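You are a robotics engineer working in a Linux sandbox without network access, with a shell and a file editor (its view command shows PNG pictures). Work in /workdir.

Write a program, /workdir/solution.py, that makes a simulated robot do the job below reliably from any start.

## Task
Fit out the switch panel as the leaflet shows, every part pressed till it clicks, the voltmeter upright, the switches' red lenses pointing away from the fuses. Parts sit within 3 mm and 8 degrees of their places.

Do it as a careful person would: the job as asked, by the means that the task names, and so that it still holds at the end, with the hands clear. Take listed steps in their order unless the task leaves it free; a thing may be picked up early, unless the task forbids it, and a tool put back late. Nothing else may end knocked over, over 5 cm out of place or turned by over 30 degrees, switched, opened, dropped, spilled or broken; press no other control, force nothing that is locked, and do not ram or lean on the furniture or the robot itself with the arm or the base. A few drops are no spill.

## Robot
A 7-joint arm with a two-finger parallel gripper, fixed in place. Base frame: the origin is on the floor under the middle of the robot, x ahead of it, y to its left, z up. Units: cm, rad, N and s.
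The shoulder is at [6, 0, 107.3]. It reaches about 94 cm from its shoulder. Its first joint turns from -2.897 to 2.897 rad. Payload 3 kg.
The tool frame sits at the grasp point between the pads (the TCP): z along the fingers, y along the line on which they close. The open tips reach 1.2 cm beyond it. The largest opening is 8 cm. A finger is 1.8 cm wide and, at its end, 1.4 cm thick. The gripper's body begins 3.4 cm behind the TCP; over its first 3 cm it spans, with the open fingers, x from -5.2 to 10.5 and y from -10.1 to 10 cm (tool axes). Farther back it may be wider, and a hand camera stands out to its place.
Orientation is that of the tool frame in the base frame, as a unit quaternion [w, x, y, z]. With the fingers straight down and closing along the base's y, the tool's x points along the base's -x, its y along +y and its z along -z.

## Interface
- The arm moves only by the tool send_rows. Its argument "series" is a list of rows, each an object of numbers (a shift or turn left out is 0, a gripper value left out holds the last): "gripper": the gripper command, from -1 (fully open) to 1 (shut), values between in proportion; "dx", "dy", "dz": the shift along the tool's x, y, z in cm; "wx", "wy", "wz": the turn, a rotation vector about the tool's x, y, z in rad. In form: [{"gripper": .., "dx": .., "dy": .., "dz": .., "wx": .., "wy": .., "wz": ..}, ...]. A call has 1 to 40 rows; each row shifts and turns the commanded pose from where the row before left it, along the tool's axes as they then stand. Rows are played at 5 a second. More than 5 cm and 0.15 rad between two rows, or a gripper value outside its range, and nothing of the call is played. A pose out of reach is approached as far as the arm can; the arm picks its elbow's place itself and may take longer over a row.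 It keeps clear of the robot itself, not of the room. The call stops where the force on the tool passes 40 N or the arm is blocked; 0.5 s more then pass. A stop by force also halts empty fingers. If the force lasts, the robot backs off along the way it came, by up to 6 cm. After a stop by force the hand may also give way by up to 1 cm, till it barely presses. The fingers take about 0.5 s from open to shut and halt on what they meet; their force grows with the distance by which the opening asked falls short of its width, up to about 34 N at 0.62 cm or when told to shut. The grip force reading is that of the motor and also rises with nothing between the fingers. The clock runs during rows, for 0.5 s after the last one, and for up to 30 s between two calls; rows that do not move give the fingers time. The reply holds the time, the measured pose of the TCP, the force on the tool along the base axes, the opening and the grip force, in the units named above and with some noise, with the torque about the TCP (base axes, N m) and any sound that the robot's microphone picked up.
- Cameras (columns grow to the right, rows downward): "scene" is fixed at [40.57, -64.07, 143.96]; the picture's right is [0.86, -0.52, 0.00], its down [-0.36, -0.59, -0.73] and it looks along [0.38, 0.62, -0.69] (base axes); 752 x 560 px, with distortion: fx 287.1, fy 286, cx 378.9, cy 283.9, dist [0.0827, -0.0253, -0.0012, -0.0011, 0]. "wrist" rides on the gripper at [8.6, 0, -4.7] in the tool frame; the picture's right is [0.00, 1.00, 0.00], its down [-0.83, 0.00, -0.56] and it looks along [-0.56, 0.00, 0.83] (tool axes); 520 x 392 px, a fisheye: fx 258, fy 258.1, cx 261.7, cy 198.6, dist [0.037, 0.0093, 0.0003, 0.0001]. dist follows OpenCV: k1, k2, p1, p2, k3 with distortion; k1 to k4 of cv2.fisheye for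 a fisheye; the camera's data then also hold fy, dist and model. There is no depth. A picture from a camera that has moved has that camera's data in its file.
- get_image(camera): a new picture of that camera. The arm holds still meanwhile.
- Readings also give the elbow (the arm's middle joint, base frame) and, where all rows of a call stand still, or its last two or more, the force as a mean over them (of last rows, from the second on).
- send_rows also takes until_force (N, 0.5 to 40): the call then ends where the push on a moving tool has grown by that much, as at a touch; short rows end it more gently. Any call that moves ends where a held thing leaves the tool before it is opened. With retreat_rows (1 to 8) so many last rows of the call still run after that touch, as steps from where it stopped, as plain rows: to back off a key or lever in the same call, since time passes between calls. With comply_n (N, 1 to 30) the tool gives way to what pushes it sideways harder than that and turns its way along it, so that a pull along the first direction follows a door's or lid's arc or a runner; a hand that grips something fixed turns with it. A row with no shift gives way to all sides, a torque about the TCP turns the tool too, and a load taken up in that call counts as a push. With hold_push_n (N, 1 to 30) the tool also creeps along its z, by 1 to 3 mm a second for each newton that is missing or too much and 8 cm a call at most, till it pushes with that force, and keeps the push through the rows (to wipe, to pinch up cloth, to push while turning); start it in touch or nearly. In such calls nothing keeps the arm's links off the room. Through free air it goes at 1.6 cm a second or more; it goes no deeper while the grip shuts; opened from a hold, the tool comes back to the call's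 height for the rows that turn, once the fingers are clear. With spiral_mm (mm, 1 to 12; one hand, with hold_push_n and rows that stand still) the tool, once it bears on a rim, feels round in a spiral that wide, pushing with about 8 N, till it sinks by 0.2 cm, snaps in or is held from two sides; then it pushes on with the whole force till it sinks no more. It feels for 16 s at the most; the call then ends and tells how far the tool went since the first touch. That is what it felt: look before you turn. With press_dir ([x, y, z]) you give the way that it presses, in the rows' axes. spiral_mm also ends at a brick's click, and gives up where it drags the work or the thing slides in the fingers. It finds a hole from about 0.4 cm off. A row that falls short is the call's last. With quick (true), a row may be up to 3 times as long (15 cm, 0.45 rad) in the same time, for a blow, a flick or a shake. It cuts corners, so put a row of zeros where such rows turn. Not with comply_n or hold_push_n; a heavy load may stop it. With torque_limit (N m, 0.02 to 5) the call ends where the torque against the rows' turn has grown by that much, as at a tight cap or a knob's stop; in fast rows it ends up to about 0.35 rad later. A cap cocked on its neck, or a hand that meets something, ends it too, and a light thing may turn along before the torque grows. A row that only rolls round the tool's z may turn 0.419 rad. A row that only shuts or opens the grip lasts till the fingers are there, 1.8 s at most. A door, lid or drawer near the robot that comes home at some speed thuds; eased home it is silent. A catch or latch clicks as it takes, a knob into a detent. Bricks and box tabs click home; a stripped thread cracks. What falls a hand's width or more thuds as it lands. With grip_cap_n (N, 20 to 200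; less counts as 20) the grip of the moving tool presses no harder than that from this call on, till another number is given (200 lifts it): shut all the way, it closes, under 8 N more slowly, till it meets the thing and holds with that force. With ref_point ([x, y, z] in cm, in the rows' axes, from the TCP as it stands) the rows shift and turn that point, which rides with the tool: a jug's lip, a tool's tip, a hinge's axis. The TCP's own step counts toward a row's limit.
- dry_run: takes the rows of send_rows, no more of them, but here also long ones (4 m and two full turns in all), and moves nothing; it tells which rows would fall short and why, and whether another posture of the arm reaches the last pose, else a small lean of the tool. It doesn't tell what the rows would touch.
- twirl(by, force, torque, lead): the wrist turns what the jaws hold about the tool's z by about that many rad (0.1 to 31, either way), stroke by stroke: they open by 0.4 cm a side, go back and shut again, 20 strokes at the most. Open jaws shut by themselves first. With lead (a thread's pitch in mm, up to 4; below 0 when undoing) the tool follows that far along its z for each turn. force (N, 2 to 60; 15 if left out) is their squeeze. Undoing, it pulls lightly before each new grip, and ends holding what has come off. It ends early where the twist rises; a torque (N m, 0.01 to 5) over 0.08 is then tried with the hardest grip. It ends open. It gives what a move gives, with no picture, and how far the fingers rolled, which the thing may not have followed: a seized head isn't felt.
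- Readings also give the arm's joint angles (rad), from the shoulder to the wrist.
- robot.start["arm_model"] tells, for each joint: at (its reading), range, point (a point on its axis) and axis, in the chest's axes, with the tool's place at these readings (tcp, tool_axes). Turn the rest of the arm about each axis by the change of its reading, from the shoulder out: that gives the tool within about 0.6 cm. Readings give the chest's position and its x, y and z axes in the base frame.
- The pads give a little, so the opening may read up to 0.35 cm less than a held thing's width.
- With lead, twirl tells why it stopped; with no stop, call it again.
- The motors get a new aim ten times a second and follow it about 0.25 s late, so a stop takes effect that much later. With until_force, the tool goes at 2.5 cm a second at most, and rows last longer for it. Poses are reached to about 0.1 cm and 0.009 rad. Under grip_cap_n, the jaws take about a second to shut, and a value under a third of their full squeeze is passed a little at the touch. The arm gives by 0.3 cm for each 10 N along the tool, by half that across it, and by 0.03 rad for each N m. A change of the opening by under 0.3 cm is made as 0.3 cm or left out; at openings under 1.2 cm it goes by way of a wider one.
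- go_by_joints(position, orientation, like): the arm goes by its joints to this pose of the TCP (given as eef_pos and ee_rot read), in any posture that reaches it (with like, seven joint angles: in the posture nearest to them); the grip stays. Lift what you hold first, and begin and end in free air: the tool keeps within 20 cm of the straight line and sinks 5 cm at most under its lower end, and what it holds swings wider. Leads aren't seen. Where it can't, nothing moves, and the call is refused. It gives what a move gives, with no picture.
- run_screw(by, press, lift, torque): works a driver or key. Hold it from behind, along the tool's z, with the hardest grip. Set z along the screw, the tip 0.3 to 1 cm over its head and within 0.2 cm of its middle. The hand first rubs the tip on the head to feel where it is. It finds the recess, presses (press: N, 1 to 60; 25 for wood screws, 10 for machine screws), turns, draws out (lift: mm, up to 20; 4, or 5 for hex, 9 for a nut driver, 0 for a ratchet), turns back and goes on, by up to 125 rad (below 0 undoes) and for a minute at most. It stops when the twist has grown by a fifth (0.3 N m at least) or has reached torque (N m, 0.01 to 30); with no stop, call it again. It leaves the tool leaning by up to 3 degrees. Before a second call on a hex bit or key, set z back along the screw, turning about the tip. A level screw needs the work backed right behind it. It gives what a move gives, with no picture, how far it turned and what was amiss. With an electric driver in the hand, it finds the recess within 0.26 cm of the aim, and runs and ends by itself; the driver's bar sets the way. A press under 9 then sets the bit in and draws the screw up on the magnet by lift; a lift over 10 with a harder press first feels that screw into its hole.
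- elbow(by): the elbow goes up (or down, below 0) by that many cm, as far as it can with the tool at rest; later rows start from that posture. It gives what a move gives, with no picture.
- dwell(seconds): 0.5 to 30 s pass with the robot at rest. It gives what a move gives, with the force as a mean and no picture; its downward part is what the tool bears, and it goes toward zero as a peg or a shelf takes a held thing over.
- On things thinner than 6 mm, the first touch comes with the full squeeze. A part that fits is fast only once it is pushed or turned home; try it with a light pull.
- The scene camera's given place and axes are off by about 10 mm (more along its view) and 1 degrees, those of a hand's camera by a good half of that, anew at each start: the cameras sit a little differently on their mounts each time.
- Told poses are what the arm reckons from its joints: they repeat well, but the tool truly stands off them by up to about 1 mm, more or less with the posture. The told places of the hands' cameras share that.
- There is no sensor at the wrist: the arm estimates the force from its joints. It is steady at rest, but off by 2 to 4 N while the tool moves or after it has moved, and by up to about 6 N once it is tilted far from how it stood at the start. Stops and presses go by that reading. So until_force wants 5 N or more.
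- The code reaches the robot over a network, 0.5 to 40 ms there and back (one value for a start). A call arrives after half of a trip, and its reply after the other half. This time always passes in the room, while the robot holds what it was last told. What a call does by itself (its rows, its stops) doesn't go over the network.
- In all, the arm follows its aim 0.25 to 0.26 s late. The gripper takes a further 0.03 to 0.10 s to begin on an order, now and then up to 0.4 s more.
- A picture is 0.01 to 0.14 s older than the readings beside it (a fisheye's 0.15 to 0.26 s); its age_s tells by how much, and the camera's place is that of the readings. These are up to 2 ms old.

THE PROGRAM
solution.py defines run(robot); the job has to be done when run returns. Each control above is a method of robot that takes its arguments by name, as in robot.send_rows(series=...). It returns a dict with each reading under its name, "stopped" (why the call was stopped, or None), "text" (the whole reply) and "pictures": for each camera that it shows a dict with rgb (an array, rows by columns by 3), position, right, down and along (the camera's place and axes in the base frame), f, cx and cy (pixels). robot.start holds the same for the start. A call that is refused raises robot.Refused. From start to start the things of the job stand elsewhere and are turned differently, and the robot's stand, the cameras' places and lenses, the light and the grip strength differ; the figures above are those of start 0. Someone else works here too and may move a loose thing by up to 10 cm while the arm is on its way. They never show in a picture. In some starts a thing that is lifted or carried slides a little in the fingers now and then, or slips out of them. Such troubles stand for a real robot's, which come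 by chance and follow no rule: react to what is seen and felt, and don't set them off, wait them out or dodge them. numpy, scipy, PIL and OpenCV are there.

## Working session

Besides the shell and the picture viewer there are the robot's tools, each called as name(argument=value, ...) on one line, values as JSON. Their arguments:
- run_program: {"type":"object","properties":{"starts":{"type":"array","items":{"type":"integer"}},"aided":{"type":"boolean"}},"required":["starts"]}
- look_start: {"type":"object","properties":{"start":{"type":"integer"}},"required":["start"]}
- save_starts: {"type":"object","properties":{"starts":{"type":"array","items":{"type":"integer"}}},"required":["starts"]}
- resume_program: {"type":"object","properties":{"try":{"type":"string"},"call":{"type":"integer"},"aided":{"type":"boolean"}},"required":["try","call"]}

Start 0 reads:
time: 0.0
eef_pos: [39.15, -0.3, 105.53]
ee_rot: [0.0, 0.0, 1.0, 0.0]
contact_force: [0.0, 0.0, 0.0]
moment: [0.0, 0.0, 0.0]
width: 7.99
gripper_force: 0.0
joint angles: [0.072, -0.679, -0.077, 2.74, -0.056, 1.082, 0.038]
elbow: [-7.38, -1.59, 137.11]
chest position: [0.01, -0.0, 107.28]
chest axes: [[1.0, 0.0, 0.0], [0.0, 1.0, 0.0], [0.0, 0.0, 1.0]]
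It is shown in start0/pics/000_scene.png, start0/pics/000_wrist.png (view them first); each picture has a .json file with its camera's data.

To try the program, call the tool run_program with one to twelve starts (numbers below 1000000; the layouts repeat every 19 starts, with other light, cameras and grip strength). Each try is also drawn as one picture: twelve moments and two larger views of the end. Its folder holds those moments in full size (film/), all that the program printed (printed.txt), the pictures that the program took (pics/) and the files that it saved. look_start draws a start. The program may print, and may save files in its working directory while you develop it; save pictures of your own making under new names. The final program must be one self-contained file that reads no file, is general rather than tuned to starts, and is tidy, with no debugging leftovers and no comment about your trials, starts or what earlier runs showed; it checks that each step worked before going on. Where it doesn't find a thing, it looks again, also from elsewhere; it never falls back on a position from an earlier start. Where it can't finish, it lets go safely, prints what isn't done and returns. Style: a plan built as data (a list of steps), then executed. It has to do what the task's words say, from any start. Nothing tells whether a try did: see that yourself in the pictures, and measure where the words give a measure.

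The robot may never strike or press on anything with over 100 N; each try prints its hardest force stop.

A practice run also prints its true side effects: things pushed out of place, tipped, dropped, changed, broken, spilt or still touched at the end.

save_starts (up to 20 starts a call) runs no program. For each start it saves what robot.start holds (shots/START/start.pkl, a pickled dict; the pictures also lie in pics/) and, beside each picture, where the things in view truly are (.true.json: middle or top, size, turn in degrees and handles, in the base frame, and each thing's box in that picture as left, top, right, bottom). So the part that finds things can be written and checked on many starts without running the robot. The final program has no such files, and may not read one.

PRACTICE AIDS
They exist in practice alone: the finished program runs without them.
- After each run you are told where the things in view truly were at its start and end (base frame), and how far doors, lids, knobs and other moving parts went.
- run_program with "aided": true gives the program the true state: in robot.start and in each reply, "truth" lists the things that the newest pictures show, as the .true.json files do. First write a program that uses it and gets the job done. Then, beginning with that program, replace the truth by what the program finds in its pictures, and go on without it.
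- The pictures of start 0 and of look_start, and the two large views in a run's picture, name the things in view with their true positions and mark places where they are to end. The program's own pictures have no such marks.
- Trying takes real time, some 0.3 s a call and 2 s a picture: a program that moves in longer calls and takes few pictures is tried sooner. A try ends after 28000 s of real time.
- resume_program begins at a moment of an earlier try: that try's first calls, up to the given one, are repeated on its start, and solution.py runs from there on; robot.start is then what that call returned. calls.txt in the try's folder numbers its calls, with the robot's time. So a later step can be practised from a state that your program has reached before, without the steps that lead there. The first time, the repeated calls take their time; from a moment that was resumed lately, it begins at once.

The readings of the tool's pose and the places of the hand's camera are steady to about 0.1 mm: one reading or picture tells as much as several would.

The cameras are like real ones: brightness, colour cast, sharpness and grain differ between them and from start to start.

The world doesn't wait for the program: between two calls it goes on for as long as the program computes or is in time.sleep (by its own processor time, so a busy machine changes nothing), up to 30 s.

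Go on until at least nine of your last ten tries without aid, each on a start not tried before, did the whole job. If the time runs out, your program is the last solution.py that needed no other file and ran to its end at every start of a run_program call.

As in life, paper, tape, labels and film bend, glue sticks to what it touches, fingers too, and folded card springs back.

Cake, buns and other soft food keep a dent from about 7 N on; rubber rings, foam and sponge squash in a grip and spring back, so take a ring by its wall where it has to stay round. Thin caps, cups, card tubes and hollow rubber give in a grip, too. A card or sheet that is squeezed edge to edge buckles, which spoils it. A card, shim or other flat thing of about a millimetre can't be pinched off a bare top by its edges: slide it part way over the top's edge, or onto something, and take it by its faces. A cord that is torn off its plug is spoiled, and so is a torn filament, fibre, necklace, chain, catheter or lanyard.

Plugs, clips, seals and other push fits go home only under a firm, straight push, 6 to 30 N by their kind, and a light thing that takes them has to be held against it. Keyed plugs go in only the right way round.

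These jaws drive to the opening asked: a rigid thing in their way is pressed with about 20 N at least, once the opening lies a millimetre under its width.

```bash
cd /workdir; ls -laR . | head -50; cat start0/pics/*.json
```

```text
.:
total 16
drwxr-xr-x  4 agent agent 4096 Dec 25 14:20 .
drwxr-xr-x 22 root  root  4096 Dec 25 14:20 ..
drwxr-xr-x  2 agent agent 4096 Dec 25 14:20 pics
drwxr-xr-x  3 agent agent 4096 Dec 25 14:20 start0

./pics:
total 8
drwxr-xr-x 2 agent agent 4096 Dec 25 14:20 .
drwxr-xr-x 4 agent agent 4096 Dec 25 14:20 ..

./start0:
total 12
drwxr-xr-x 3 agent agent 4096 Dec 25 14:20 .
drwxr-xr-x 4 agent agent 4096 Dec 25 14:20 ..
drwxr-xr-x 2 agent agent 4096 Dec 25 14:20 pics

./start0/pics:
total 964
drwxr-xr-x 2 agent agent   4096 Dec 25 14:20 .
drwxr-xr-x 3 agent agent   4096 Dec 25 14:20 ..
-rw-r--r-- 1 agent agent    276 Jan  1  1970 000_scene.json
-rw-r--r-- 1 agent agent 707587 Jan  1  1970 000_scene.png
-rw-r--r-- 1 agent agent    264 Jan  1  1970 000_wrist.json
-rw-r--r-- 1 agent agent 258641 Jan  1  1970 000_wrist.png
{"position": [40.57, -64.07, 143.96], "right": [0.8559, -0.5172, 0.0], "down": [-0.3558, -0.5889, -0.7257], "along": [0.3753, 0.6211, -0.688], "f": 287.1, "cx": 378.9, "cy": 283.9, "fy": 286.0, "dist": [0.0827, -0.0253, -0.0012, -0.0011, 0], "model": "radial", "age_s": 0.109}{"position": [30.58, -0.38, 110.3], "right": [0.0012, 1.0, -0.0017], "down": [0.8266, -0.0, 0.5629], "along": [0.5629, -0.002, -0.8266], "f": 258.0, "cx": 261.7, "cy": 198.6, "fy": 258.1, "dist": [0.037, 0.0093, 0.0003, 0.0001], "model": "fisheye", "age_s": 0.224}
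```

View /workdir/start0/pics/000_scene.png

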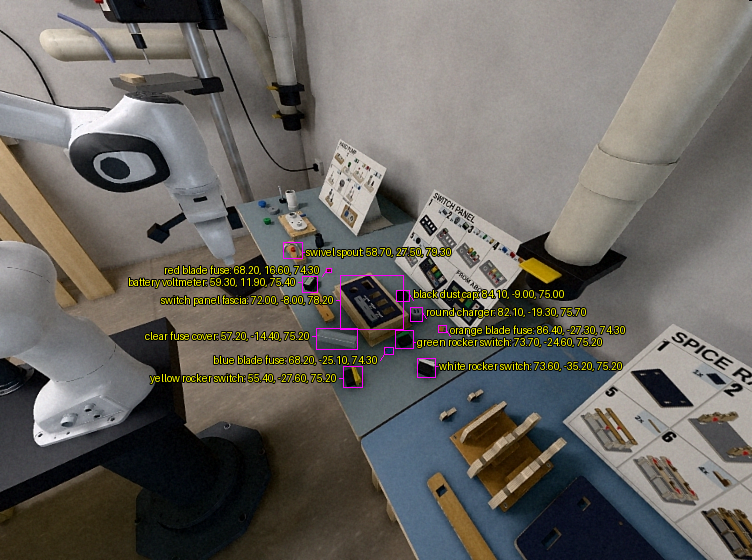

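View /workdir/start0/pics/000_wrist.png

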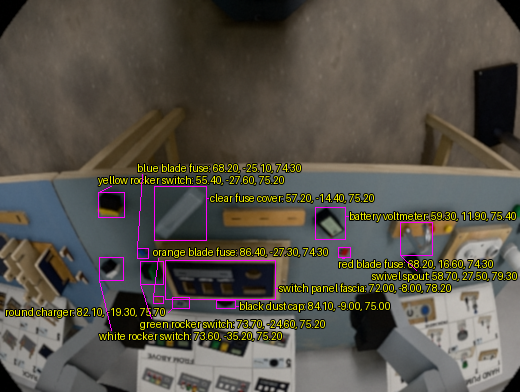

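save_starts(starts=[0,1,2,3,4,5,6,7,8,9,10,11,12,13,14,15,16,17,18])

```text
shots/0: start.pkl, pics/000_scene.true.json, pics/000_wrist.true.json
shots/1: start.pkl, pics/000_scene.true.json, pics/000_wrist.true.json
shots/2: start.pkl, pics/000_scene.true.json, pics/000_wrist.true.json
shots/3: start.pkl, pics/000_scene.true.json, pics/000_wrist.true.json
shots/4: start.pkl, pics/000_scene.true.json, pics/000_wrist.true.json
shots/5: start.pkl, pics/000_scene.true.json, pics/000_wrist.true.json
shots/6: start.pkl, pics/000_scene.true.json, pics/000_wrist.true.json
shots/7: start.pkl, pics/000_scene.true.json, pics/000_wrist.true.json
shots/8: start.pkl, pics/000_scene.true.json, pics/000_wrist.true.json
shots/9: start.pkl, pics/000_scene.true.json, pics/000_wrist.true.json
shots/10: start.pkl, pics/000_scene.true.json, pics/000_wrist.true.json
shots/11: start.pkl, pics/000_scene.true.json, pics/000_wrist.true.json
shots/12: start.pkl, pics/000_scene.true.json, pics/000_wrist.true.json
shots/13: start.pkl, pics/000_scene.true.json, pics/000_wrist.true.json
shots/14: start.pkl, pics/000_scene.true.json, pics/000_wrist.true.json
shots/15: start.pkl, pics/000_scene.true.json, pics/000_wrist.true.json
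shots/16: start.pkl, pics/000_scene.true.json, pics/000_wrist.true.json
shots/17: start.pkl, pics/000_scene.true.json, pics/000_wrist.true.json
shots/18: start.pkl, pics/000_scene.true.json, pics/000_wrist.true.json
```

```bash
cd /workdir; python3 -V; python3 -c "import cv2,scipy,numpy;print(cv2.__version__,scipy.__version__,numpy.__version__)"; nproc; free -g; pip list 2>/dev/null
```

```text
Python 3.13.15
4.12.0 1.16.1 2.3.5
2
               total        used        free      shared  buff/cache   available
Mem:               3           0           3           0           0           3
Swap:              0           0           0
```

```bash
cd /workdir; ls -R shots/0; cat shots/0/pics/000_scene.true.json; echo; cat shots/0/pics/000_wrist.true.json; python3 -c "
import pickle
s=pickle.load(open('shots/0/start.pkl','rb'))
for k,v in s.items():
    if k=='pictures':
        for c,p in v.items(): print(c,{a:(b.shape if hasattr(b,'shape') and a=='rgb' else b) for a,b in p.items()})
    else: print(k,v)
"
```

```text
shots/0:
pics
start.pkl

shots/0/pics:
000_scene.json
000_scene.png
000_scene.true.json
000_wrist.json
000_wrist.png
000_wrist.true.json
{"time_s": 0.0, "things": [{"name": "battery voltmeter", "centre": [59.3, 11.9, 75.4], "size": [4.9, 3.0, 2.8], "yaw": 42.0, "tilt": 0, "foot_top_z": [74.0, 76.8], "box": [302, 276, 317, 292]}, {"name": "round charger", "centre": [82.1, -19.3, 75.7], "size": [3.7, 3.7, 3.5], "yaw": 61.0, "tilt": 0, "foot_top_z": [74.0, 77.5], "box": [410, 307, 422, 321]}, {"name": "yellow rocker switch", "centre": [55.4, -27.6, 75.2], "size": [2.5, 4.4, 4.0], "yaw": 167.0, "tilt": 85, "foot_top_z": [73.8, 76.6], "box": [343, 366, 362, 387]}, {"name": "green rocker switch", "centre": [73.7, -24.6, 75.2], "size": [2.5, 4.4, 4.0], "yaw": -94.0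, "tilt": 85, "foot_top_z": [73.8, 76.6], "box": [395, 330, 413, 348]}, {"name": "white rocker switch", "centre": [73.6, -35.2, 75.2], "size": [2.5, 4.4, 4.0], "yaw": -147.0, "tilt": 85, "foot_top_z": [73.8, 76.6], "box": [417, 358, 435, 377]}, {"name": "orange blade fuse", "centre": [86.4, -27.3, 74.3], "size": [1.9, 0.6, 1.9], "yaw": -141.0, "tilt": 87, "foot_top_z": [73.9, 74.6], "box": [438, 325, 446, 332]}, {"name": "red blade fuse", "centre": [68.2, 16.6, 74.3], "size": [1.9, 0.6, 1.9], "yaw": 170.0, "tilt": 87, "foot_top_z": [73.9, 74.6], "box": [326, 268, 331, 272]}, {"name": "blue blade fuse", "centre": [68.2, -25.1, 74.3], "size": [1.9, 0.6, 1.9], "yaw": 25.0, "tilt": 87, "foot_top_z": [73.9, 74.6], "box": [384, 347, 393, 354]}, {"name": "clear fuse cover", "centre": [57.2, -14.4, 75.2], "size": [11.8, 2.8, 2.5], "yaw": -46.0, "tilt": 0, "foot_top_z": [74.0, 76.5], "box": [316, 328, 357, 349]}, {"name": "black dust cap", "centre": [84.1, -9.0, 75.0], "size": [4.4, 4.4, 2.1], "yaw": 6.0, "tilt": 0, "foot_top_z": [74.0, 76.1], "box": [396, 290, 409, 301]}, {"name": "swivel spout", "centre": [58.7, 27.5, 79.3], "size": [1.9, 6.1, 9.6], "yaw": -90.0, "tilt": 2, "foot_top_z": [74.4, 84.2], "box": [283, 242, 302, 258]}, {"name": "switch panel fascia", "centre": [72.0, -8.0, 78.2], "size": [21.0, 11.5, 1.7], "yaw": -90.0, "tilt": 0, "foot_top_z": [77.4, 79.1], "box": [340, 275, 403, 329]}]}
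{"time_s": 0.0, "things": [{"name": "battery voltmeter", "centre": [59.3, 11.9, 75.4], "size": [4.9, 3.0, 2.8], "yaw": 42.0, "tilt": 0, "foot_top_z": [74.0, 76.8], "box": [315, 207, 345, 239]}, {"name": "round charger", "centre": [82.1, -19.3, 75.7], "size": [3.7, 3.7, 3.5], "yaw": 61.0, "tilt": 0, "foot_top_z": [74.0, 77.5], "box": [172, 297, 189, 308]}, {"name": "yellow rocker switch", "centre": [55.4, -27.6, 75.2], "size": [2.5, 4.4, 4.0], "yaw": 167.0, "tilt": 85, "foot_top_z": [73.8, 76.6], "box": [98, 192, 124, 217]}, {"name": "green rocker switch", "centre": [73.7, -24.6, 75.2], "size": [2.5, 4.4, 4.0], "yaw": -94.0, "tilt": 85, "foot_top_z": [73.8, 76.6], "box": [140, 261, 163, 284]}, {"name": "white rocker switch", "centre": [73.6, -35.2, 75.2], "size": [2.5, 4.4, 4.0], "yaw": -147.0, "tilt": 85, "foot_top_z": [73.8, 76.6], "box": [99, 257, 123, 280]}, {"name": "orange blade fuse", "centre": [86.4, -27.3, 74.3], "size": [1.9, 0.6, 1.9], "yaw": -141.0, "tilt": 87, "foot_top_z": [73.9, 74.6], "box": [153, 296, 163, 303]}, {"name": "red blade fuse", "centre": [68.2, 16.6, 74.3], "size": [1.9, 0.6, 1.9], "yaw": 170.0, "tilt": 87, "foot_top_z": [73.9, 74.6], "box": [338, 247, 350, 257]}, {"name": "blue blade fuse", "centre": [68.2, -25.1, 74.3], "size": [1.9, 0.6, 1.9], "yaw": 25.0, "tilt": 87, "foot_top_z": [73.9, 74.6], "box": [137, 248, 148, 258]}, {"name": "clear fuse cover", "centre": [57.2, -14.4, 75.2], "size": [11.8, 2.8, 2.5], "yaw": -46.0, "tilt": 0, "foot_top_z": [74.0, 76.5], "box": [154, 186, 206, 240]}, {"name": "black dust cap", "centre": [84.1, -9.0, 75.0], "size": [4.4, 4.4, 2.1], "yaw": 6.0, "tilt": 0, "foot_top_z": [74.0, 76.1], "box": [216, 300, 235, 308]}, {"name": "swivel spout", "centre": [58.7, 27.5, 79.3], "size": [1.9, 6.1, 9.6], "yaw": -90.0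, "tilt": 2, "foot_top_z": [74.4, 84.2], "box": [400, 222, 432, 255]}, {"name": "switch panel fascia", "centre": [72.0, -8.0, 78.2], "size": [21.0, 11.5, 1.7], "yaw": -90.0, "tilt": 0, "foot_top_z": [77.4, 79.1], "box": [165, 260, 275, 299]}]}stopped None
text time: 0.0
eef_pos: [39.15, -0.3, 105.53]
ee_rot: [0.0, 0.0, 1.0, 0.0]
contact_force: [0.0, 0.0, 0.0]
moment: [0.0, 0.0, 0.0]
width: 7.99
gripper_force: 0.0
joint angles: [0.072, -0.679, -0.077, 2.74, -0.056, 1.082, 0.038]
elbow: [-7.38, -1.59, 137.11]
chest position: [0.01, -0.0, 107.28]
chest axes: [[1.0, 0.0, 0.0], [0.0, 1.0, 0.0], [0.0, 0.0, 1.0]]
time 0.0
eef_pos [39.15, -0.3, 105.53]
ee_rot [0.0, 0.0, 1.0, 0.0]
contact_force [0.0, 0.0, 0.0]
moment [0.0, 0.0, 0.0]
width 7.99
gripper_force 0.0
joint angles [0.072, -0.679, -0.077, 2.74, -0.056, 1.082, 0.038]
elbow [-7.38, -1.59, 137.11]
chest position [0.01, -0.0, 107.28]
chest axes [[1.0, 0.0, 0.0], [0.0, 1.0, 0.0], [0.0, 0.0, 1.0]]
scene {'position': array([ 40.57, -64.07, 143.96]), 'right': array([ 0.8559, -0.5172,  0.    ]), 'down': array([-0.3558, -0.5889, -0.7257]), 'along': array([ 0.3753,  0.6211, -0.688 ]), 'f': 287.1, 'cx': 378.9, 'cy': 283.9, 'fy': 286.0, 'dist': array([ 0.0827, -0.0253, -0.0012, -0.0011,  0.    ]), 'model': 'radial', 'age_s': 0.109, 'rgb': (560, 752, 3)}
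wrist {'position': array([ 30.58,  -0.38, 110.3 ]), 'right': array([ 0.0012,  1.    , -0.0017]), 'down': array([ 0.8266, -0.    ,  0.5629]), 'along': array([ 0.5629, -0.002 , -0.8266]), 'f': 258.0, 'cx': 261.7, 'cy': 198.6, 'fy': 258.1, 'dist': array([0.037 , 0.0093, 0.0003, 0.0001]), 'model': 'fisheye', 'age_s': 0.224, 'rgb': (392, 520, 3)}
arm_model {'at': [0.07243, -0.67946, -0.07732, 2.73947, -0.05568, 1.08141, 0.0377], 'range': [[-2.86234, 2.86234], [-1.72788, 1.72788], [-2.86234, 2.86234], [0.10472, 3.03687], [-2.86234, 2.86234], [-0.57596, 3.12414], [-3.64774, 2.07694]], 'point': [[6.0, 0.0, 0.0], [6.0, 0.0, 0.0], [-13.8, -1.44, 24.58], [-7.38, -1.61, 29.75], [30.37, -0.62, 18.94], [30.37, -0.62, 18.94], [39.16, -0.29, 8.24]], 'axis': [[0.0, 0.0, 1.0], [-0.0723, 0.9974, 0.0], [-0.6267, -0.0454, 0.7779], [-0.0121, 0.9987, 0.0485], [0.8816, 0.0336, -0.4707], [-0.0384, 0.9993, -0.0006], [-0.0006, -0.0006, -1.0]], 'slides': [False, False, False, False, False, False, False], 'tcp': [39.15, -0.3, -1.76], 'tool_axes': [[-1.0, -0.0007, 0.0006], [-0.0007, 1.0, -0.0006], [-0.0006, -0.0006, -1.0]]}
```

look_start(start=1)

```text
time: 0.0
eef_pos: [45.41, 8.79, 102.54]
ee_rot: [-0.001, -0.002, 1.0, 0.002]
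contact_force: [0.0, 0.0, 0.0]
moment: [0.0, 0.0, 0.0]
width: 8.0
gripper_force: 0.0
joint angles: [0.199, -0.38, 0.019, 2.595, 0.014, 0.929, 0.206]
elbow: [1.99, -0.6, 139.69]
chest position: [0.0, -0.01, 107.29]
chest axes: [[1.0, 0.0, 0.0], [0.0, 1.0, 0.0], [0.0, 0.0, 1.0]]
pictures: runs/002_start1/pics/000_scene.png, runs/002_start1/pics/000_wrist.png
```

```bash
cd /workdir; python3 -c "
from PIL import Image
for g in range(2):
    W=Image.new('RGB',(400*4,300*3))
    for i in range(12):
        k=g*12+i
        if k>18: break
        im=Image.open(f'shots/{k}/pics/000_scene.png').crop((200,130,600,430))
        W.paste(im,(400*(i%4),300*(i//4)))
    W.save(f'/tmp/sc{g}.png')
    W=Image.new('RGB',(520*4,392*3))
    for i in range(12):
        k=g*12+i
        if k>18: break
        im=Image.open(f'shots/{k}/pics/000_wrist.png').rotate(180)
        W.paste(im,(520*(i%4),392*(i//4)))
    W.save(f'/tmp/wr{g}.png')
"
python3 -c "
import json,pickle
for k in range(19):
    s=pickle.load(open(f'shots/{k}/start.pkl','rb'))
    print('---',k,s['eef_pos'],s['chest position'],s['pictures']['scene']['position'],s['pictures']['scene']['f'],s['pictures']['wrist']['f'],s['pictures']['wrist']['rgb'].shape)
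    d={}
    for c in ['scene','wrist']:
        for t in json.load(open(f'shots/{k}/pics/000_{c}.true.json'))['things']: d[t['name']]=t
    for n,t in d.items(): print('  ',n,t['centre'],t['size'],t['yaw'],t['tilt'],t['foot_top_z'])
"
```

```text
--- 0 [39.15, -0.3, 105.53] [0.01, -0.0, 107.28] [ 40.57 -64.07 143.96] 287.1 258.0 (392, 520, 3)
   battery voltmeter [59.3, 11.9, 75.4] [4.9, 3.0, 2.8] 42.0 0 [74.0, 76.8]
   round charger [82.1, -19.3, 75.7] [3.7, 3.7, 3.5] 61.0 0 [74.0, 77.5]
   yellow rocker switch [55.4, -27.6, 75.2] [2.5, 4.4, 4.0] 167.0 85 [73.8, 76.6]
   green rocker switch [73.7, -24.6, 75.2] [2.5, 4.4, 4.0] -94.0 85 [73.8, 76.6]
   white rocker switch [73.6, -35.2, 75.2] [2.5, 4.4, 4.0] -147.0 85 [73.8, 76.6]
   orange blade fuse [86.4, -27.3, 74.3] [1.9, 0.6, 1.9] -141.0 87 [73.9, 74.6]
   red blade fuse [68.2, 16.6, 74.3] [1.9, 0.6, 1.9] 170.0 87 [73.9, 74.6]
   blue blade fuse [68.2, -25.1, 74.3] [1.9, 0.6, 1.9] 25.0 87 [73.9, 74.6]
   clear fuse cover [57.2, -14.4, 75.2] [11.8, 2.8, 2.5] -46.0 0 [74.0, 76.5]
   black dust cap [84.1, -9.0, 75.0] [4.4, 4.4, 2.1] 6.0 0 [74.0, 76.1]
   swivel spout [58.7, 27.5, 79.3] [1.9, 6.1, 9.6] -90.0 2 [74.4, 84.2]
   switch panel fascia [72.0, -8.0, 78.2] [21.0, 11.5, 1.7] -90.0 0 [77.4, 79.1]
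--- 1 [45.41, 8.79, 102.54] [0.0, -0.01, 107.29] [ 22.76  49.37 127.85] 333.2 258.0 (392, 520, 3)
   battery voltmeter [29.6, 34.7, 75.4] [4.9, 3.0, 2.8] 74.0 0 [74.0, 76.8]
   round charger [56.1, 48.0, 75.7] [3.7, 3.7, 3.5] -14.0 0 [74.0, 77.5]
   yellow rocker switch [73.0, 19.9, 75.2] [2.5, 4.4, 4.0] -106.0 85 [73.8, 76.6]
   green rocker switch [81.9, 21.4, 75.2] [2.5, 4.4, 4.0] -144.0 85 [73.8, 76.6]
   white rocker switch [66.7, 3.2, 75.2] [2.5, 4.4, 4.0] -65.0 85 [73.8, 76.6]
   orange blade fuse [49.0, 48.7, 74.3] [1.9, 0.6, 1.9] -101.0 87 [73.9, 74.6]
   red blade fuse [43.3, 49.8, 74.3] [1.9, 0.6, 1.9] -114.0 87 [73.9, 74.6]
   blue blade fuse [68.5, 37.7, 74.3] [1.9, 0.6, 1.9] 144.0 87 [73.9, 74.6]
   clear fuse cover [56.2, 14.1, 75.2] [11.8, 2.8, 2.5] -41.0 0 [74.0, 76.5]
   black dust cap [34.9, 46.1, 75.0] [4.4, 4.4, 2.1] 25.0 0 [74.0, 76.1]
   switch panel fascia [56.6, 31.1, 78.2] [21.0, 11.5, 1.7] -45.0 0 [77.4, 79.1]
--- 2 [38.98, -0.71, 111.03] [0.01, -0.0, 107.29] [ 40.61  48.99 144.06] 333.8 258.0 (392, 520, 3)
   battery voltmeter [68.3, 25.1, 75.4] [4.9, 3.0, 2.8] -53.0 0 [74.0, 76.8]
   round charger [85.2, 3.8, 75.7] [3.7, 3.7, 3.5] 140.0 0 [74.0, 77.5]
   yellow rocker switch [72.3, -25.1, 75.2] [2.5, 4.4, 4.0] 103.0 85 [73.8, 76.6]
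   green rocker switch [54.1, -0.7, 75.2] [2.5, 4.4, 4.0] -86.0 85 [73.8, 76.6]
   white rocker switch [56.2, -22.6, 75.2] [2.5, 4.4, 4.0] 30.0 85 [73.8, 76.6]
   orange blade fuse [83.8, -5.1, 74.3] [1.9, 0.6, 1.9] 149.0 87 [73.9, 74.6]
   red blade fuse [70.6, 13.1, 74.3] [1.9, 0.6, 1.9] -59.0 87 [73.9, 74.6]
   blue blade fuse [84.1, -18.5, 74.3] [1.9, 0.6, 1.9] -93.0 87 [73.9, 74.6]
   clear fuse cover [57.5, -16.0, 75.2] [11.8, 2.8, 2.5] 3.0 0 [74.0, 76.5]
   black dust cap [80.2, 16.9, 75.0] [4.4, 4.4, 2.1] -153.0 0 [74.0, 76.1]
--- 3 [36.92, 19.36, 110.89] [-0.0, -0.0, 107.3] [ 40.45 -63.79 144.22] 295.8 258.0 (392, 520, 3)
   battery voltmeter [84.5, 13.4, 75.4] [4.9, 3.0, 2.8] -137.0 0 [74.0, 76.8]
   round charger [89.5, 20.2, 75.7] [3.7, 3.7, 3.5] 96.0 0 [74.0, 77.5]
   yellow rocker switch [59.9, -22.7, 75.2] [2.5, 4.4, 4.0] -16.0 85 [73.8, 76.6]
   green rocker switch [77.6, -18.0, 75.2] [2.5, 4.4, 4.0] -90.0 85 [73.8, 76.7]
   white rocker switch [72.3, -26.3, 75.2] [2.5, 4.4, 4.0] -17.0 85 [73.8, 76.6]
   orange blade fuse [60.8, 20.1, 74.3] [1.9, 0.6, 1.9] -39.0 87 [73.9, 74.6]
   red blade fuse [52.4, 13.8, 74.3] [1.9, 0.6, 1.9] 70.0 87 [73.9, 74.6]
   blue blade fuse [83.0, -11.6, 74.3] [1.9, 0.6, 1.9] -83.0 87 [73.9, 74.6]
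   clear fuse cover [58.3, -10.2, 75.2] [11.8, 2.8, 2.5] 107.0 0 [74.0, 76.5]
   black dust cap [69.9, 16.4, 75.0] [4.4, 4.4, 2.1] 92.0 0 [74.0, 76.1]
   swivel spout [58.7, 32.5, 79.3] [1.9, 6.1, 9.6] -90.0 2 [74.4, 84.2]
--- 4 [-6.14, 41.54, 101.96] [0.0, 0.0, 107.28] [ 39.61  49.69 143.57] 311.2 258.0 (392, 520, 3)
   battery voltmeter [30.3, 72.7, 75.4] [4.9, 3.0, 2.8] -41.0 0 [74.0, 76.8]
   round charger [8.1, 68.6, 75.7] [3.7, 3.7, 3.5] 113.0 0 [74.0, 77.5]
   yellow rocker switch [43.7, 37.4, 75.2] [2.5, 4.4, 4.0] -92.0 85 [73.8, 76.6]
   green rocker switch [26.1, 38.5, 75.2] [2.5, 4.4, 4.0] 122.0 85 [73.8, 76.6]
   white rocker switch [39.3, 62.1, 75.3] [2.5, 4.4, 4.0] 78.0 95 [73.9, 76.7]
   orange blade fuse [35.2, 31.1, 74.3] [1.9, 0.6, 1.9] 43.0 87 [73.9, 74.6]
   red blade fuse [24.3, 43.7, 74.3] [1.9, 0.6, 1.9] 152.0 87 [73.9, 74.6]
   blue blade fuse [19.1, 69.3, 74.3] [1.9, 0.6, 1.9] -144.0 87 [73.9, 74.6]
   clear fuse cover [50.6, 60.4, 75.2] [11.8, 2.8, 2.5] 42.0 0 [74.0, 76.5]
   black dust cap [14.7, 47.1, 75.0] [4.4, 4.4, 2.1] -172.0 0 [74.0, 76.1]
   swivel spout [-2.7, 71.6, 79.3] [1.9, 6.1, 9.6] -45.0 2 [74.4, 84.2]
   red inlet valve [-5.0, 77.1, 76.0] [2.5, 2.5, 2.3] -45.0 0 [74.9, 77.2]
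--- 5 [14.79, 46.46, 108.88] [0.01, -0.01, 107.31] [ 39.43  64.41 127.73] 260.0 258.0 (392, 520, 3)
   battery voltmeter [36.8, 62.2, 75.4] [4.9, 3.0, 2.8] 39.0 0 [74.0, 76.8]
   round charger [18.3, 48.1, 75.7] [3.7, 3.7, 3.5] 67.0 0 [74.0, 77.5]
   yellow rocker switch [49.3, 18.3, 75.2] [2.5, 4.4, 4.0] 159.0 85 [73.8, 76.6]
   green rocker switch [61.2, 28.1, 75.2] [2.5, 4.4, 4.0] 131.0 85 [73.8, 76.6]
   white rocker switch [67.0, 33.5, 75.2] [2.5, 4.4, 4.0] -47.0 85 [73.8, 76.6]
   orange blade fuse [42.4, 72.1, 74.3] [1.9, 0.6, 1.9] 117.0 87 [73.9, 74.6]
   red blade fuse [51.8, 53.6, 74.3] [1.9, 0.6, 1.9] 179.0 87 [73.9, 74.6]
   blue blade fuse [57.1, 18.7, 74.3] [1.9, 0.6, 1.9] 44.0 87 [73.9, 74.6]
   clear fuse cover [33.4, 29.0, 75.2] [11.8, 2.8, 2.5] 127.0 0 [74.0, 76.5]
   black dust cap [28.3, 55.3, 75.0] [4.4, 4.4, 2.1] 70.0 0 [74.0, 76.1]
   swivel spout [11.4, 57.4, 79.3] [1.9, 6.1, 9.6] -45.0 2 [74.4, 84.2]
   red inlet valve [9.2, 62.9, 76.0] [2.5, 2.5, 2.3] -45.0 0 [74.9, 77.2]
   yellow outlet valve [5.6, 66.5, 76.0] [1.6, 1.6, 2.3] -45.0 0 [74.9, 77.2]
   black riser [16.2, 71.4, 76.6] [3.4, 3.4, 5.2] -45.0 0 [74.0, 79.2]
   switch panel fascia [45.9, 41.7, 78.2] [21.0, 11.5, 1.7] -45.0 0 [77.4, 79.1]
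--- 6 [35.69, 24.09, 109.87] [0.01, -0.0, 107.29] [ 22.39  50.4  143.6 ] 260.0 258.0 (392, 520, 3)
   battery voltmeter [3.9, 61.4, 75.4] [4.9, 3.0, 2.8] 39.0 0 [74.0, 76.8]
   round charger [-3.6, 68.4, 75.7] [3.7, 3.7, 3.5] -83.0 0 [74.0, 77.5]
   yellow rocker switch [27.0, 72.6, 75.2] [2.5, 4.4, 4.0] 128.0 85 [73.8, 76.6]
   green rocker switch [46.9, 47.4, 75.2] [2.5, 4.4, 4.0] 52.0 85 [73.8, 76.6]
   white rocker switch [44.4, 57.6, 75.2] [2.5, 4.4, 4.0] -157.0 85 [73.8, 76.6]
   orange blade fuse [20.1, 74.2, 74.3] [1.9, 0.6, 1.9] 93.0 87 [73.9, 74.6]
   red blade fuse [24.7, 50.3, 74.3] [1.9, 0.6, 1.9] 177.0 87 [73.9, 74.6]
   blue blade fuse [2.1, 52.7, 74.3] [1.9, 0.6, 1.9] 113.0 87 [73.9, 74.6]
   clear fuse cover [33.6, 45.6, 75.2] [11.8, 2.8, 2.5] 12.0 0 [74.0, 76.5]
   black dust cap [-3.3, 53.2, 75.0] [4.4, 4.4, 2.1] -78.0 0 [74.0, 76.1]
--- 7 [48.43, 3.14, 103.5] [0.0, 0.01, 107.3] [ 22.94  49.36 128.01] 320.2 258.0 (392, 520, 3)
   battery voltmeter [69.3, 20.7, 75.4] [4.9, 3.0, 2.8] -18.0 0 [74.0, 76.8]
   round charger [59.6, 19.5, 75.7] [3.7, 3.7, 3.5] 105.0 0 [74.0, 77.5]
   yellow rocker switch [62.5, -23.5, 75.2] [2.5, 4.4, 4.0] 133.0 85 [73.8, 76.6]
   green rocker switch [69.6, -30.7, 75.2] [2.5, 4.4, 4.0] 64.0 85 [73.8, 76.6]
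   white rocker switch [69.9, -23.4, 75.2] [2.5, 4.4, 4.0] -74.0 85 [73.8, 76.6]
   orange blade fuse [69.6, 15.2, 74.3] [1.9, 0.6, 1.9] 83.0 87 [73.9, 74.6]
   red blade fuse [64.0, 3.5, 74.4] [1.9, 0.6, 1.9] -91.0 98 [74.0, 74.9]
   blue blade fuse [75.8, 11.2, 74.5] [1.9, 0.6, 1.9] -96.0 87 [73.9, 75.0]
   clear fuse cover [59.4, -11.5, 75.2] [11.8, 2.8, 2.5] -103.0 0 [74.0, 76.5]
   black dust cap [53.7, 0.1, 75.0] [4.4, 4.4, 2.1] 166.0 0 [74.0, 76.1]
   switch panel fascia [72.0, -3.0, 78.2] [21.0, 11.5, 1.7] -90.0 0 [77.4, 79.1]
   swivel spout [58.7, 32.5, 79.3] [1.9, 6.1, 9.6] -90.0 2 [74.4, 84.2]
--- 8 [38.55, 26.86, 105.71] [0.0, 0.0, 107.29] [  5.85  49.84 143.23] 322.2 258.0 (392, 520, 3)
   battery voltmeter [4.7, 78.4, 75.4] [4.9, 3.0, 2.8] -76.0 0 [74.0, 76.8]
   round charger [26.2, 45.9, 75.7] [3.7, 3.7, 3.5] 94.0 0 [74.0, 77.5]
   yellow rocker switch [45.2, 39.6, 75.2] [2.5, 4.4, 4.0] -135.0 85 [73.8, 76.6]
   green rocker switch [48.2, 46.2, 75.2] [2.5, 4.4, 4.0] -68.0 85 [73.8, 76.6]
   white rocker switch [40.4, 28.9, 75.2] [2.5, 4.4, 4.0] 1.0 85 [73.8, 76.6]
   orange blade fuse [31.3, 72.8, 74.3] [1.9, 0.6, 1.9] -166.0 87 [73.9, 74.6]
   red blade fuse [44.9, 55.4, 74.3] [1.9, 0.6, 1.9] -65.0 87 [73.9, 74.6]
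   blue blade fuse [6.2, 61.0, 74.3] [1.9, 0.6, 1.9] -175.0 87 [73.9, 74.6]
   clear fuse cover [31.3, 35.7, 75.2] [11.8, 2.8, 2.5] 124.0 0 [74.0, 76.5]
   black dust cap [17.4, 74.2, 75.0] [4.4, 4.4, 2.1] -64.0 0 [74.0, 76.1]
   walnut wedge [65.2, 33.4, 75.1] [4.6, 0.9, 2.2] 45.0 0 [74.0, 76.2]
   black divider [66.1, 25.8, 77.6] [12.2, 0.9, 6.0] 45.0 0 [74.6, 80.6]
   switch panel fascia [31.8, 55.9, 78.2] [21.0, 11.5, 1.7] -45.0 0 [77.4, 79.1]
   birch side panel [70.0, 21.9, 79.5] [19.0, 1.2, 9.8] 45.0 0 [74.6, 84.4]
--- 9 [31.43, -26.84, 109.96] [0.01, 0.01, 107.28] [ 40.09 -49.16 143.75] 382.5 258.0 (392, 520, 3)
   battery voltmeter [67.6, 20.0, 75.4] [4.9, 3.0, 2.8] -8.0 0 [74.0, 76.8]
   round charger [86.7, -11.3, 75.7] [3.7, 3.7, 3.5] -152.0 0 [74.0, 77.5]
   yellow rocker switch [59.4, -15.7, 75.2] [2.5, 4.4, 4.0] -76.0 85 [73.8, 76.6]
   green rocker switch [71.3, -34.0, 75.2] [2.5, 4.4, 4.0] -30.0 85 [73.8, 76.6]
   white rocker switch [81.2, -27.6, 75.2] [2.5, 4.4, 4.0] 151.0 85 [73.8, 76.6]
   orange blade fuse [66.6, -28.6, 74.3] [1.9, 0.6, 1.9] -175.0 87 [73.9, 74.6]
   red blade fuse [56.6, -10.0, 74.3] [1.9, 0.6, 1.9] -158.0 87 [73.9, 74.6]
   blue blade fuse [76.5, 14.1, 74.3] [1.9, 0.6, 1.9] 78.0 87 [73.9, 74.6]
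   clear fuse cover [60.7, -38.1, 75.2] [11.8, 2.8, 2.5] 130.0 0 [74.0, 76.5]
   black dust cap [84.1, 2.6, 75.0] [4.4, 4.4, 2.1] 55.0 0 [74.0, 76.1]
--- 10 [8.09, 51.06, 104.35] [0.0, 0.01, 107.31] [ 39.6   49.8  143.56] 300.3 258.0 (392, 520, 3)
   battery voltmeter [22.1, 49.9, 75.4] [4.9, 3.0, 2.8] -166.0 0 [74.0, 76.8]
   round charger [39.3, 64.8, 75.7] [3.7, 3.7, 3.5] 114.0 0 [74.0, 77.5]
   yellow rocker switch [54.8, 50.2, 75.2] [2.5, 4.4, 4.0] -47.0 85 [73.8, 76.6]
   green rocker switch [74.5, 36.4, 75.2] [2.5, 4.4, 4.0] 93.0 85 [73.8, 76.6]
   white rocker switch [66.7, 24.1, 75.2] [2.5, 4.4, 4.0] -1.0 85 [73.8, 76.6]
   orange blade fuse [17.4, 53.5, 74.3] [1.9, 0.6, 1.9] 173.0 87 [73.9, 74.6]
   red blade fuse [39.8, 58.2, 74.3] [1.9, 0.6, 1.9] 7.0 87 [73.9, 74.6]
   blue blade fuse [55.3, 24.2, 74.3] [1.9, 0.6, 1.9] 60.0 87 [73.9, 74.6]
   clear fuse cover [29.8, 56.4, 75.2] [11.8, 2.8, 2.5] 174.0 0 [74.0, 76.5]
   black dust cap [19.9, 62.0, 75.0] [4.4, 4.4, 2.1] 28.0 0 [74.0, 76.1]
   swivel spout [11.5, 57.4, 79.3] [1.9, 6.1, 9.6] -45.0 2 [74.4, 84.2]
   red inlet valve [9.2, 62.9, 76.0] [2.5, 2.5, 2.3] -45.0 0 [74.9, 77.2]
   yellow outlet valve [5.7, 66.5, 76.0] [1.6, 1.6, 2.3] -45.0 0 [74.9, 77.2]
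   black riser [16.3, 71.4, 76.6] [3.4, 3.4, 5.2] -45.0 0 [74.0, 79.2]
--- 11 [34.77, 33.86, 110.15] [0.01, -0.01, 107.3] [ 40.61  63.98 128.06] 336.4 258.0 (392, 520, 3)
   battery voltmeter [81.4, 18.6, 75.4] [4.9, 3.0, 2.8] -43.0 0 [74.0, 76.8]
   round charger [79.1, 30.9, 75.7] [3.7, 3.7, 3.5] 132.0 0 [74.0, 77.5]
   yellow rocker switch [80.9, -15.4, 75.2] [2.5, 4.4, 4.0] -81.0 85 [73.8, 76.6]
   green rocker switch [58.5, -12.9, 75.2] [2.5, 4.4, 4.0] -78.0 85 [73.8, 76.6]
   white rocker switch [85.9, -6.2, 75.2] [2.5, 4.4, 4.0] -54.0 85 [73.8, 76.6]
   orange blade fuse [58.4, -3.1, 74.3] [1.9, 0.6, 1.9] 116.0 87 [73.9, 74.6]
   red blade fuse [63.7, 22.1, 74.3] [1.9, 0.6, 1.9] -46.0 87 [73.9, 74.6]
   blue blade fuse [59.9, 28.3, 74.3] [1.9, 0.6, 1.9] 0.0 87 [73.9, 74.6]
   clear fuse cover [55.4, -24.8, 75.2] [11.8, 2.8, 2.5] 111.0 0 [74.0, 76.5]
   black dust cap [53.1, 15.4, 75.0] [4.4, 4.4, 2.1] 33.0 0 [74.0, 76.1]
   swivel spout [58.7, 37.5, 79.3] [1.9, 6.1, 9.6] -90.0 2 [74.4, 84.2]
   red inlet valve [61.0, 43.0, 76.0] [2.5, 2.5, 2.3] -90.0 0 [74.9, 77.2]
   yellow outlet valve [61.0, 48.0, 76.0] [1.6, 1.6, 2.3] -90.0 0 [74.9, 77.2]
--- 12 [27.87, 48.52, 111.88] [-0.0, -0.0, 107.31] [ 40.4   64.39 143.68] 275.2 258.0 (392, 520, 3)
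   battery voltmeter [34.5, 60.2, 75.4] [4.9, 3.0, 2.8] -23.0 0 [74.0, 76.8]
   round charger [28.2, 67.6, 75.7] [3.7, 3.7, 3.5] 106.0 0 [74.0, 77.5]
   yellow rocker switch [41.6, 19.9, 75.2] [2.5, 4.4, 4.0] -109.0 85 [73.8, 76.6]
   green rocker switch [58.1, 45.7, 75.2] [2.5, 4.4, 4.0] 133.0 85 [73.8, 76.6]
   white rocker switch [58.0, 26.0, 75.2] [2.5, 4.4, 4.0] -128.0 85 [73.8, 76.6]
   orange blade fuse [55.5, 17.5, 74.3] [1.9, 0.6, 1.9] -170.0 87 [73.9, 74.6]
   red blade fuse [25.8, 35.5, 74.3] [1.9, 0.6, 1.9] 77.0 87 [73.9, 74.6]
   blue blade fuse [38.4, 67.7, 74.3] [1.9, 0.6, 1.9] 148.0 87 [73.9, 74.6]
   clear fuse cover [44.7, 24.8, 75.2] [11.8, 2.8, 2.5] -39.0 0 [74.0, 76.5]
   black dust cap [30.8, 30.6, 75.0] [4.4, 4.4, 2.1] 2.0 0 [74.0, 76.1]
   swivel spout [11.5, 57.4, 79.3] [1.9, 6.1, 9.6] -45.0 2 [74.4, 84.2]
   switch panel fascia [46.0, 41.7, 78.2] [21.0, 11.5, 1.7] -45.0 0 [77.4, 79.1]
   red inlet valve [9.2, 62.9, 76.0] [2.5, 2.5, 2.3] -45.0 0 [74.9, 77.2]
   black riser [16.3, 71.4, 76.6] [3.4, 3.4, 5.2] -45.0 0 [74.0, 79.2]
--- 13 [19.98, 32.63, 102.13] [-0.01, -0.01, 107.3] [  5.26  64.03 127.87] 275.7 258.0 (392, 520, 3)
   battery voltmeter [41.4, 26.6, 75.4] [4.9, 3.0, 2.8] -57.0 0 [74.0, 76.8]
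   round charger [30.1, 41.7, 75.7] [3.7, 3.7, 3.5] -177.0 0 [74.0, 77.5]
   yellow rocker switch [71.7, 23.2, 75.2] [2.5, 4.4, 4.0] 107.0 85 [73.8, 76.6]
   green rocker switch [53.6, 26.3, 75.2] [2.5, 4.4, 4.0] -98.0 85 [73.8, 76.6]
   white rocker switch [80.9, 33.6, 75.2] [2.5, 4.4, 4.0] 137.0 85 [73.8, 76.6]
   orange blade fuse [37.0, 46.2, 74.3] [1.9, 0.6, 1.9] -112.0 87 [73.9, 74.6]
   red blade fuse [36.1, 33.1, 74.3] [1.9, 0.6, 1.9] -82.0 87 [73.9, 74.6]
   blue blade fuse [68.8, 41.8, 74.3] [1.9, 0.6, 1.9] -81.0 87 [73.9, 74.6]
   clear fuse cover [58.9, 14.7, 75.2] [11.8, 2.8, 2.5] -70.0 0 [74.0, 76.5]
   black dust cap [30.3, 58.5, 75.0] [4.4, 4.4, 2.1] -64.0 0 [74.0, 76.1]
   swivel spout [22.1, 53.9, 79.3] [1.9, 6.1, 9.6] -45.0 2 [74.4, 84.2]
   red inlet valve [19.8, 59.4, 76.0] [2.5, 2.5, 2.3] -45.0 0 [74.9, 77.2]
   yellow outlet valve [16.3, 62.9, 76.0] [1.6, 1.6, 2.3] -45.0 0 [74.9, 77.2]
   switch panel fascia [56.6, 38.2, 78.2] [21.0, 11.5, 1.7] -45.0 0 [77.4, 79.1]
   black riser [26.9, 67.9, 76.6] [3.4, 3.4, 5.2] -45.0 0 [74.0, 79.2]
--- 14 [10.94, 41.03, 105.3] [0.0, 0.01, 107.29] [  5.48  64.52 127.66] 294.2 258.0 (392, 520, 3)
   battery voltmeter [2.2, 57.6, 75.4] [4.9, 3.0, 2.8] 12.0 0 [74.0, 76.8]
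   round charger [-7.6, 58.5, 75.7] [3.7, 3.7, 3.5] -8.0 0 [74.0, 77.5]
   yellow rocker switch [49.6, 58.4, 75.2] [2.5, 4.4, 4.0] 100.0 85 [73.8, 76.6]
   green rocker switch [41.9, 53.8, 75.2] [2.5, 4.4, 4.0] -24.0 85 [73.8, 76.6]
   white rocker switch [40.8, 46.4, 75.2] [2.5, 4.4, 4.0] -4.0 85 [73.8, 76.6]
   orange blade fuse [33.3, 43.7, 74.3] [1.9, 0.6, 1.9] 134.0 87 [73.9, 74.6]
   red blade fuse [11.8, 42.4, 74.3] [1.9, 0.6, 1.9] 128.0 87 [73.9, 74.6]
   blue blade fuse [16.0, 72.8, 74.3] [1.9, 0.6, 1.9] 95.0 87 [73.9, 74.6]
   clear fuse cover [25.8, 72.6, 75.2] [11.8, 2.8, 2.5] 15.0 0 [74.0, 76.5]
   black dust cap [1.3, 49.1, 75.0] [4.4, 4.4, 2.1] -151.0 0 [74.0, 76.1]
   swivel spout [-12.5, 48.7, 79.3] [1.9, 6.1, 9.6] 0.0 2 [74.4, 84.2]
   switch panel fascia [23.0, 62.0, 78.2] [21.0, 11.5, 1.7] 0.0 0 [77.4, 79.1]
   red inlet valve [-18.0, 51.0, 76.0] [2.5, 2.5, 2.3] 0.0 0 [74.9, 77.2]
--- 15 [47.63, 25.02, 111.74] [0.0, -0.0, 107.3] [ 40.65 -49.19 143.91] 345.1 258.0 (392, 520, 3)
   battery voltmeter [82.7, 9.0, 75.4] [4.9, 3.0, 2.8] 34.0 0 [74.0, 76.8]
   round charger [65.9, 12.7, 75.7] [3.7, 3.7, 3.5] 36.0 0 [74.0, 77.5]
   yellow rocker switch [84.7, -29.2, 75.2] [2.5, 4.4, 4.0] 27.0 85 [73.8, 76.6]
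   green rocker switch [53.4, -11.4, 75.2] [2.5, 4.4, 4.0] -153.0 85 [73.8, 76.6]
   white rocker switch [61.0, -35.5, 75.2] [2.5, 4.4, 4.0] -148.0 85 [73.8, 76.6]
   orange blade fuse [71.4, -34.8, 74.3] [1.9, 0.6, 1.9] 55.0 87 [73.9, 74.6]
   red blade fuse [82.4, -22.4, 74.3] [1.9, 0.6, 1.9] 131.0 87 [73.9, 74.6]
   blue blade fuse [53.7, 2.6, 74.3] [1.9, 0.6, 1.9] 149.0 87 [73.9, 74.6]
   clear fuse cover [61.0, -18.0, 75.2] [11.8, 2.8, 2.5] -87.0 0 [74.0, 76.5]
   black dust cap [57.0, 12.4, 75.0] [4.4, 4.4, 2.1] -106.0 0 [74.0, 76.1]
   swivel spout [58.7, 27.5, 79.3] [1.9, 6.1, 9.6] -90.0 2 [74.4, 84.2]
   red inlet valve [61.0, 33.0, 76.0] [2.5, 2.5, 2.3] -90.0 0 [74.9, 77.2]
   yellow outlet valve [61.0, 38.0, 76.0] [1.6, 1.6, 2.3] -90.0 0 [74.9, 77.2]
   black riser [72.0, 34.0, 76.6] [3.4, 3.4, 5.2] -90.0 0 [74.0, 79.2]
--- 16 [32.49, 36.05, 111.49] [-0.0, 0.01, 107.3] [  6.11  49.96 127.98] 314.0 258.0 (392, 520, 3)
   battery voltmeter [29.0, 45.3, 75.4] [4.9, 3.0, 2.8] -59.0 0 [74.0, 76.8]
   round charger [34.1, 64.8, 75.7] [3.7, 3.7, 3.5] -126.0 0 [74.0, 77.5]
   yellow rocker switch [54.0, 20.5, 75.2] [2.5, 4.4, 4.0] 6.0 85 [73.8, 76.6]
   green rocker switch [60.1, 34.1, 75.2] [2.5, 4.4, 4.0] -166.0 85 [73.8, 76.6]
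   white rocker switch [71.9, 53.1, 75.2] [2.5, 4.4, 4.0] -13.0 85 [73.8, 76.6]
   orange blade fuse [19.2, 50.4, 74.3] [1.9, 0.6, 1.9] 124.0 87 [73.9, 74.6]
   red blade fuse [32.9, 28.7, 74.3] [1.9, 0.6, 1.9] 56.0 87 [73.9, 74.6]
   blue blade fuse [26.6, 56.3, 74.3] [1.9, 0.6, 1.9] 32.0 87 [73.9, 74.6]
   clear fuse cover [41.2, 29.9, 75.2] [11.8, 2.8, 2.5] 134.0 0 [74.0, 76.5]
   black dust cap [22.7, 72.1, 75.0] [4.4, 4.4, 2.1] -92.0 0 [74.0, 76.1]
   switch panel fascia [42.4, 45.3, 78.2] [21.0, 11.5, 1.7] -45.0 0 [77.4, 79.1]
--- 17 [10.79, 37.89, 108.0] [0.01, 0.0, 107.28] [ 39.76  64.17 143.76] 328.3 258.0 (392, 520, 3)
   battery voltmeter [28.8, 56.3, 75.4] [4.9, 3.0, 2.8] 1.0 0 [74.0, 76.8]
   round charger [36.4, 25.2, 75.7] [3.7, 3.7, 3.5] 73.0 0 [74.0, 77.5]
   yellow rocker switch [69.2, 35.7, 75.2] [2.5, 4.4, 4.0] -128.0 85 [73.8, 76.6]
   green rocker switch [76.5, 28.1, 75.2] [2.5, 4.4, 4.0] 47.0 85 [73.8, 76.6]
   white rocker switch [49.5, 15.4, 75.2] [2.5, 4.4, 4.0] -26.0 85 [73.8, 76.6]
   orange blade fuse [20.4, 46.4, 74.3] [1.9, 0.6, 1.9] 111.0 87 [73.9, 74.6]
   red blade fuse [43.9, 21.2, 74.3] [1.9, 0.6, 1.9] -43.0 87 [73.9, 74.6]
   blue blade fuse [45.3, 26.0, 74.3] [1.9, 0.6, 1.9] 74.0 87 [73.9, 74.6]
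   clear fuse cover [64.7, 16.5, 75.2] [11.8, 2.8, 2.5] -97.0 0 [74.0, 76.5]
   black dust cap [27.4, 44.1, 75.0] [4.4, 4.4, 2.1] 92.0 0 [74.0, 76.1]
   swivel spout [15.0, 53.9, 79.3] [1.9, 6.1, 9.6] -45.0 2 [74.4, 84.2]
   red inlet valve [12.7, 59.4, 76.0] [2.5, 2.5, 2.3] -45.0 0 [74.9, 77.2]
   yellow outlet valve [9.2, 62.9, 76.0] [1.6, 1.6, 2.3] -45.0 0 [74.9, 77.2]
   black riser [19.8, 67.9, 76.6] [3.4, 3.4, 5.2] -45.0 0 [74.0, 79.2]
--- 18 [45.32, 17.44, 107.76] [0.0, -0.0, 107.31] [ 22.68  64.24 143.89] 303.4 258.0 (392, 520, 3)
   battery voltmeter [37.7, 59.6, 75.4] [4.9, 3.0, 2.8] 41.0 0 [74.0, 76.8]
   round charger [61.8, 50.8, 75.7] [3.7, 3.7, 3.5] -73.0 0 [74.0, 77.5]
   yellow rocker switch [48.1, 27.1, 75.2] [2.5, 4.4, 4.0] -9.0 85 [73.8, 76.6]
   green rocker switch [61.6, 16.7, 75.2] [2.5, 4.4, 4.0] 63.0 85 [73.8, 76.6]
   white rocker switch [56.6, 21.5, 75.2] [2.5, 4.4, 4.0] 150.0 85 [73.8, 76.6]
   orange blade fuse [71.7, 42.7, 74.3] [1.9, 0.6, 1.9] -143.0 87 [73.9, 74.6]
   red blade fuse [52.6, 62.2, 74.3] [1.9, 0.6, 1.9] -72.0 87 [73.9, 74.6]
   blue blade fuse [27.3, 41.3, 74.3] [1.9, 0.6, 1.9] -73.0 87 [73.9, 74.6]
   clear fuse cover [66.8, 29.7, 75.2] [11.8, 2.8, 2.5] 41.0 0 [74.0, 76.5]
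   black dust cap [36.7, 31.0, 75.0] [4.4, 4.4, 2.1] 122.0 0 [74.0, 76.1]
   switch panel fascia [53.0, 41.7, 78.2] [21.0, 11.5, 1.7] -45.0 0 [77.4, 79.1]
```

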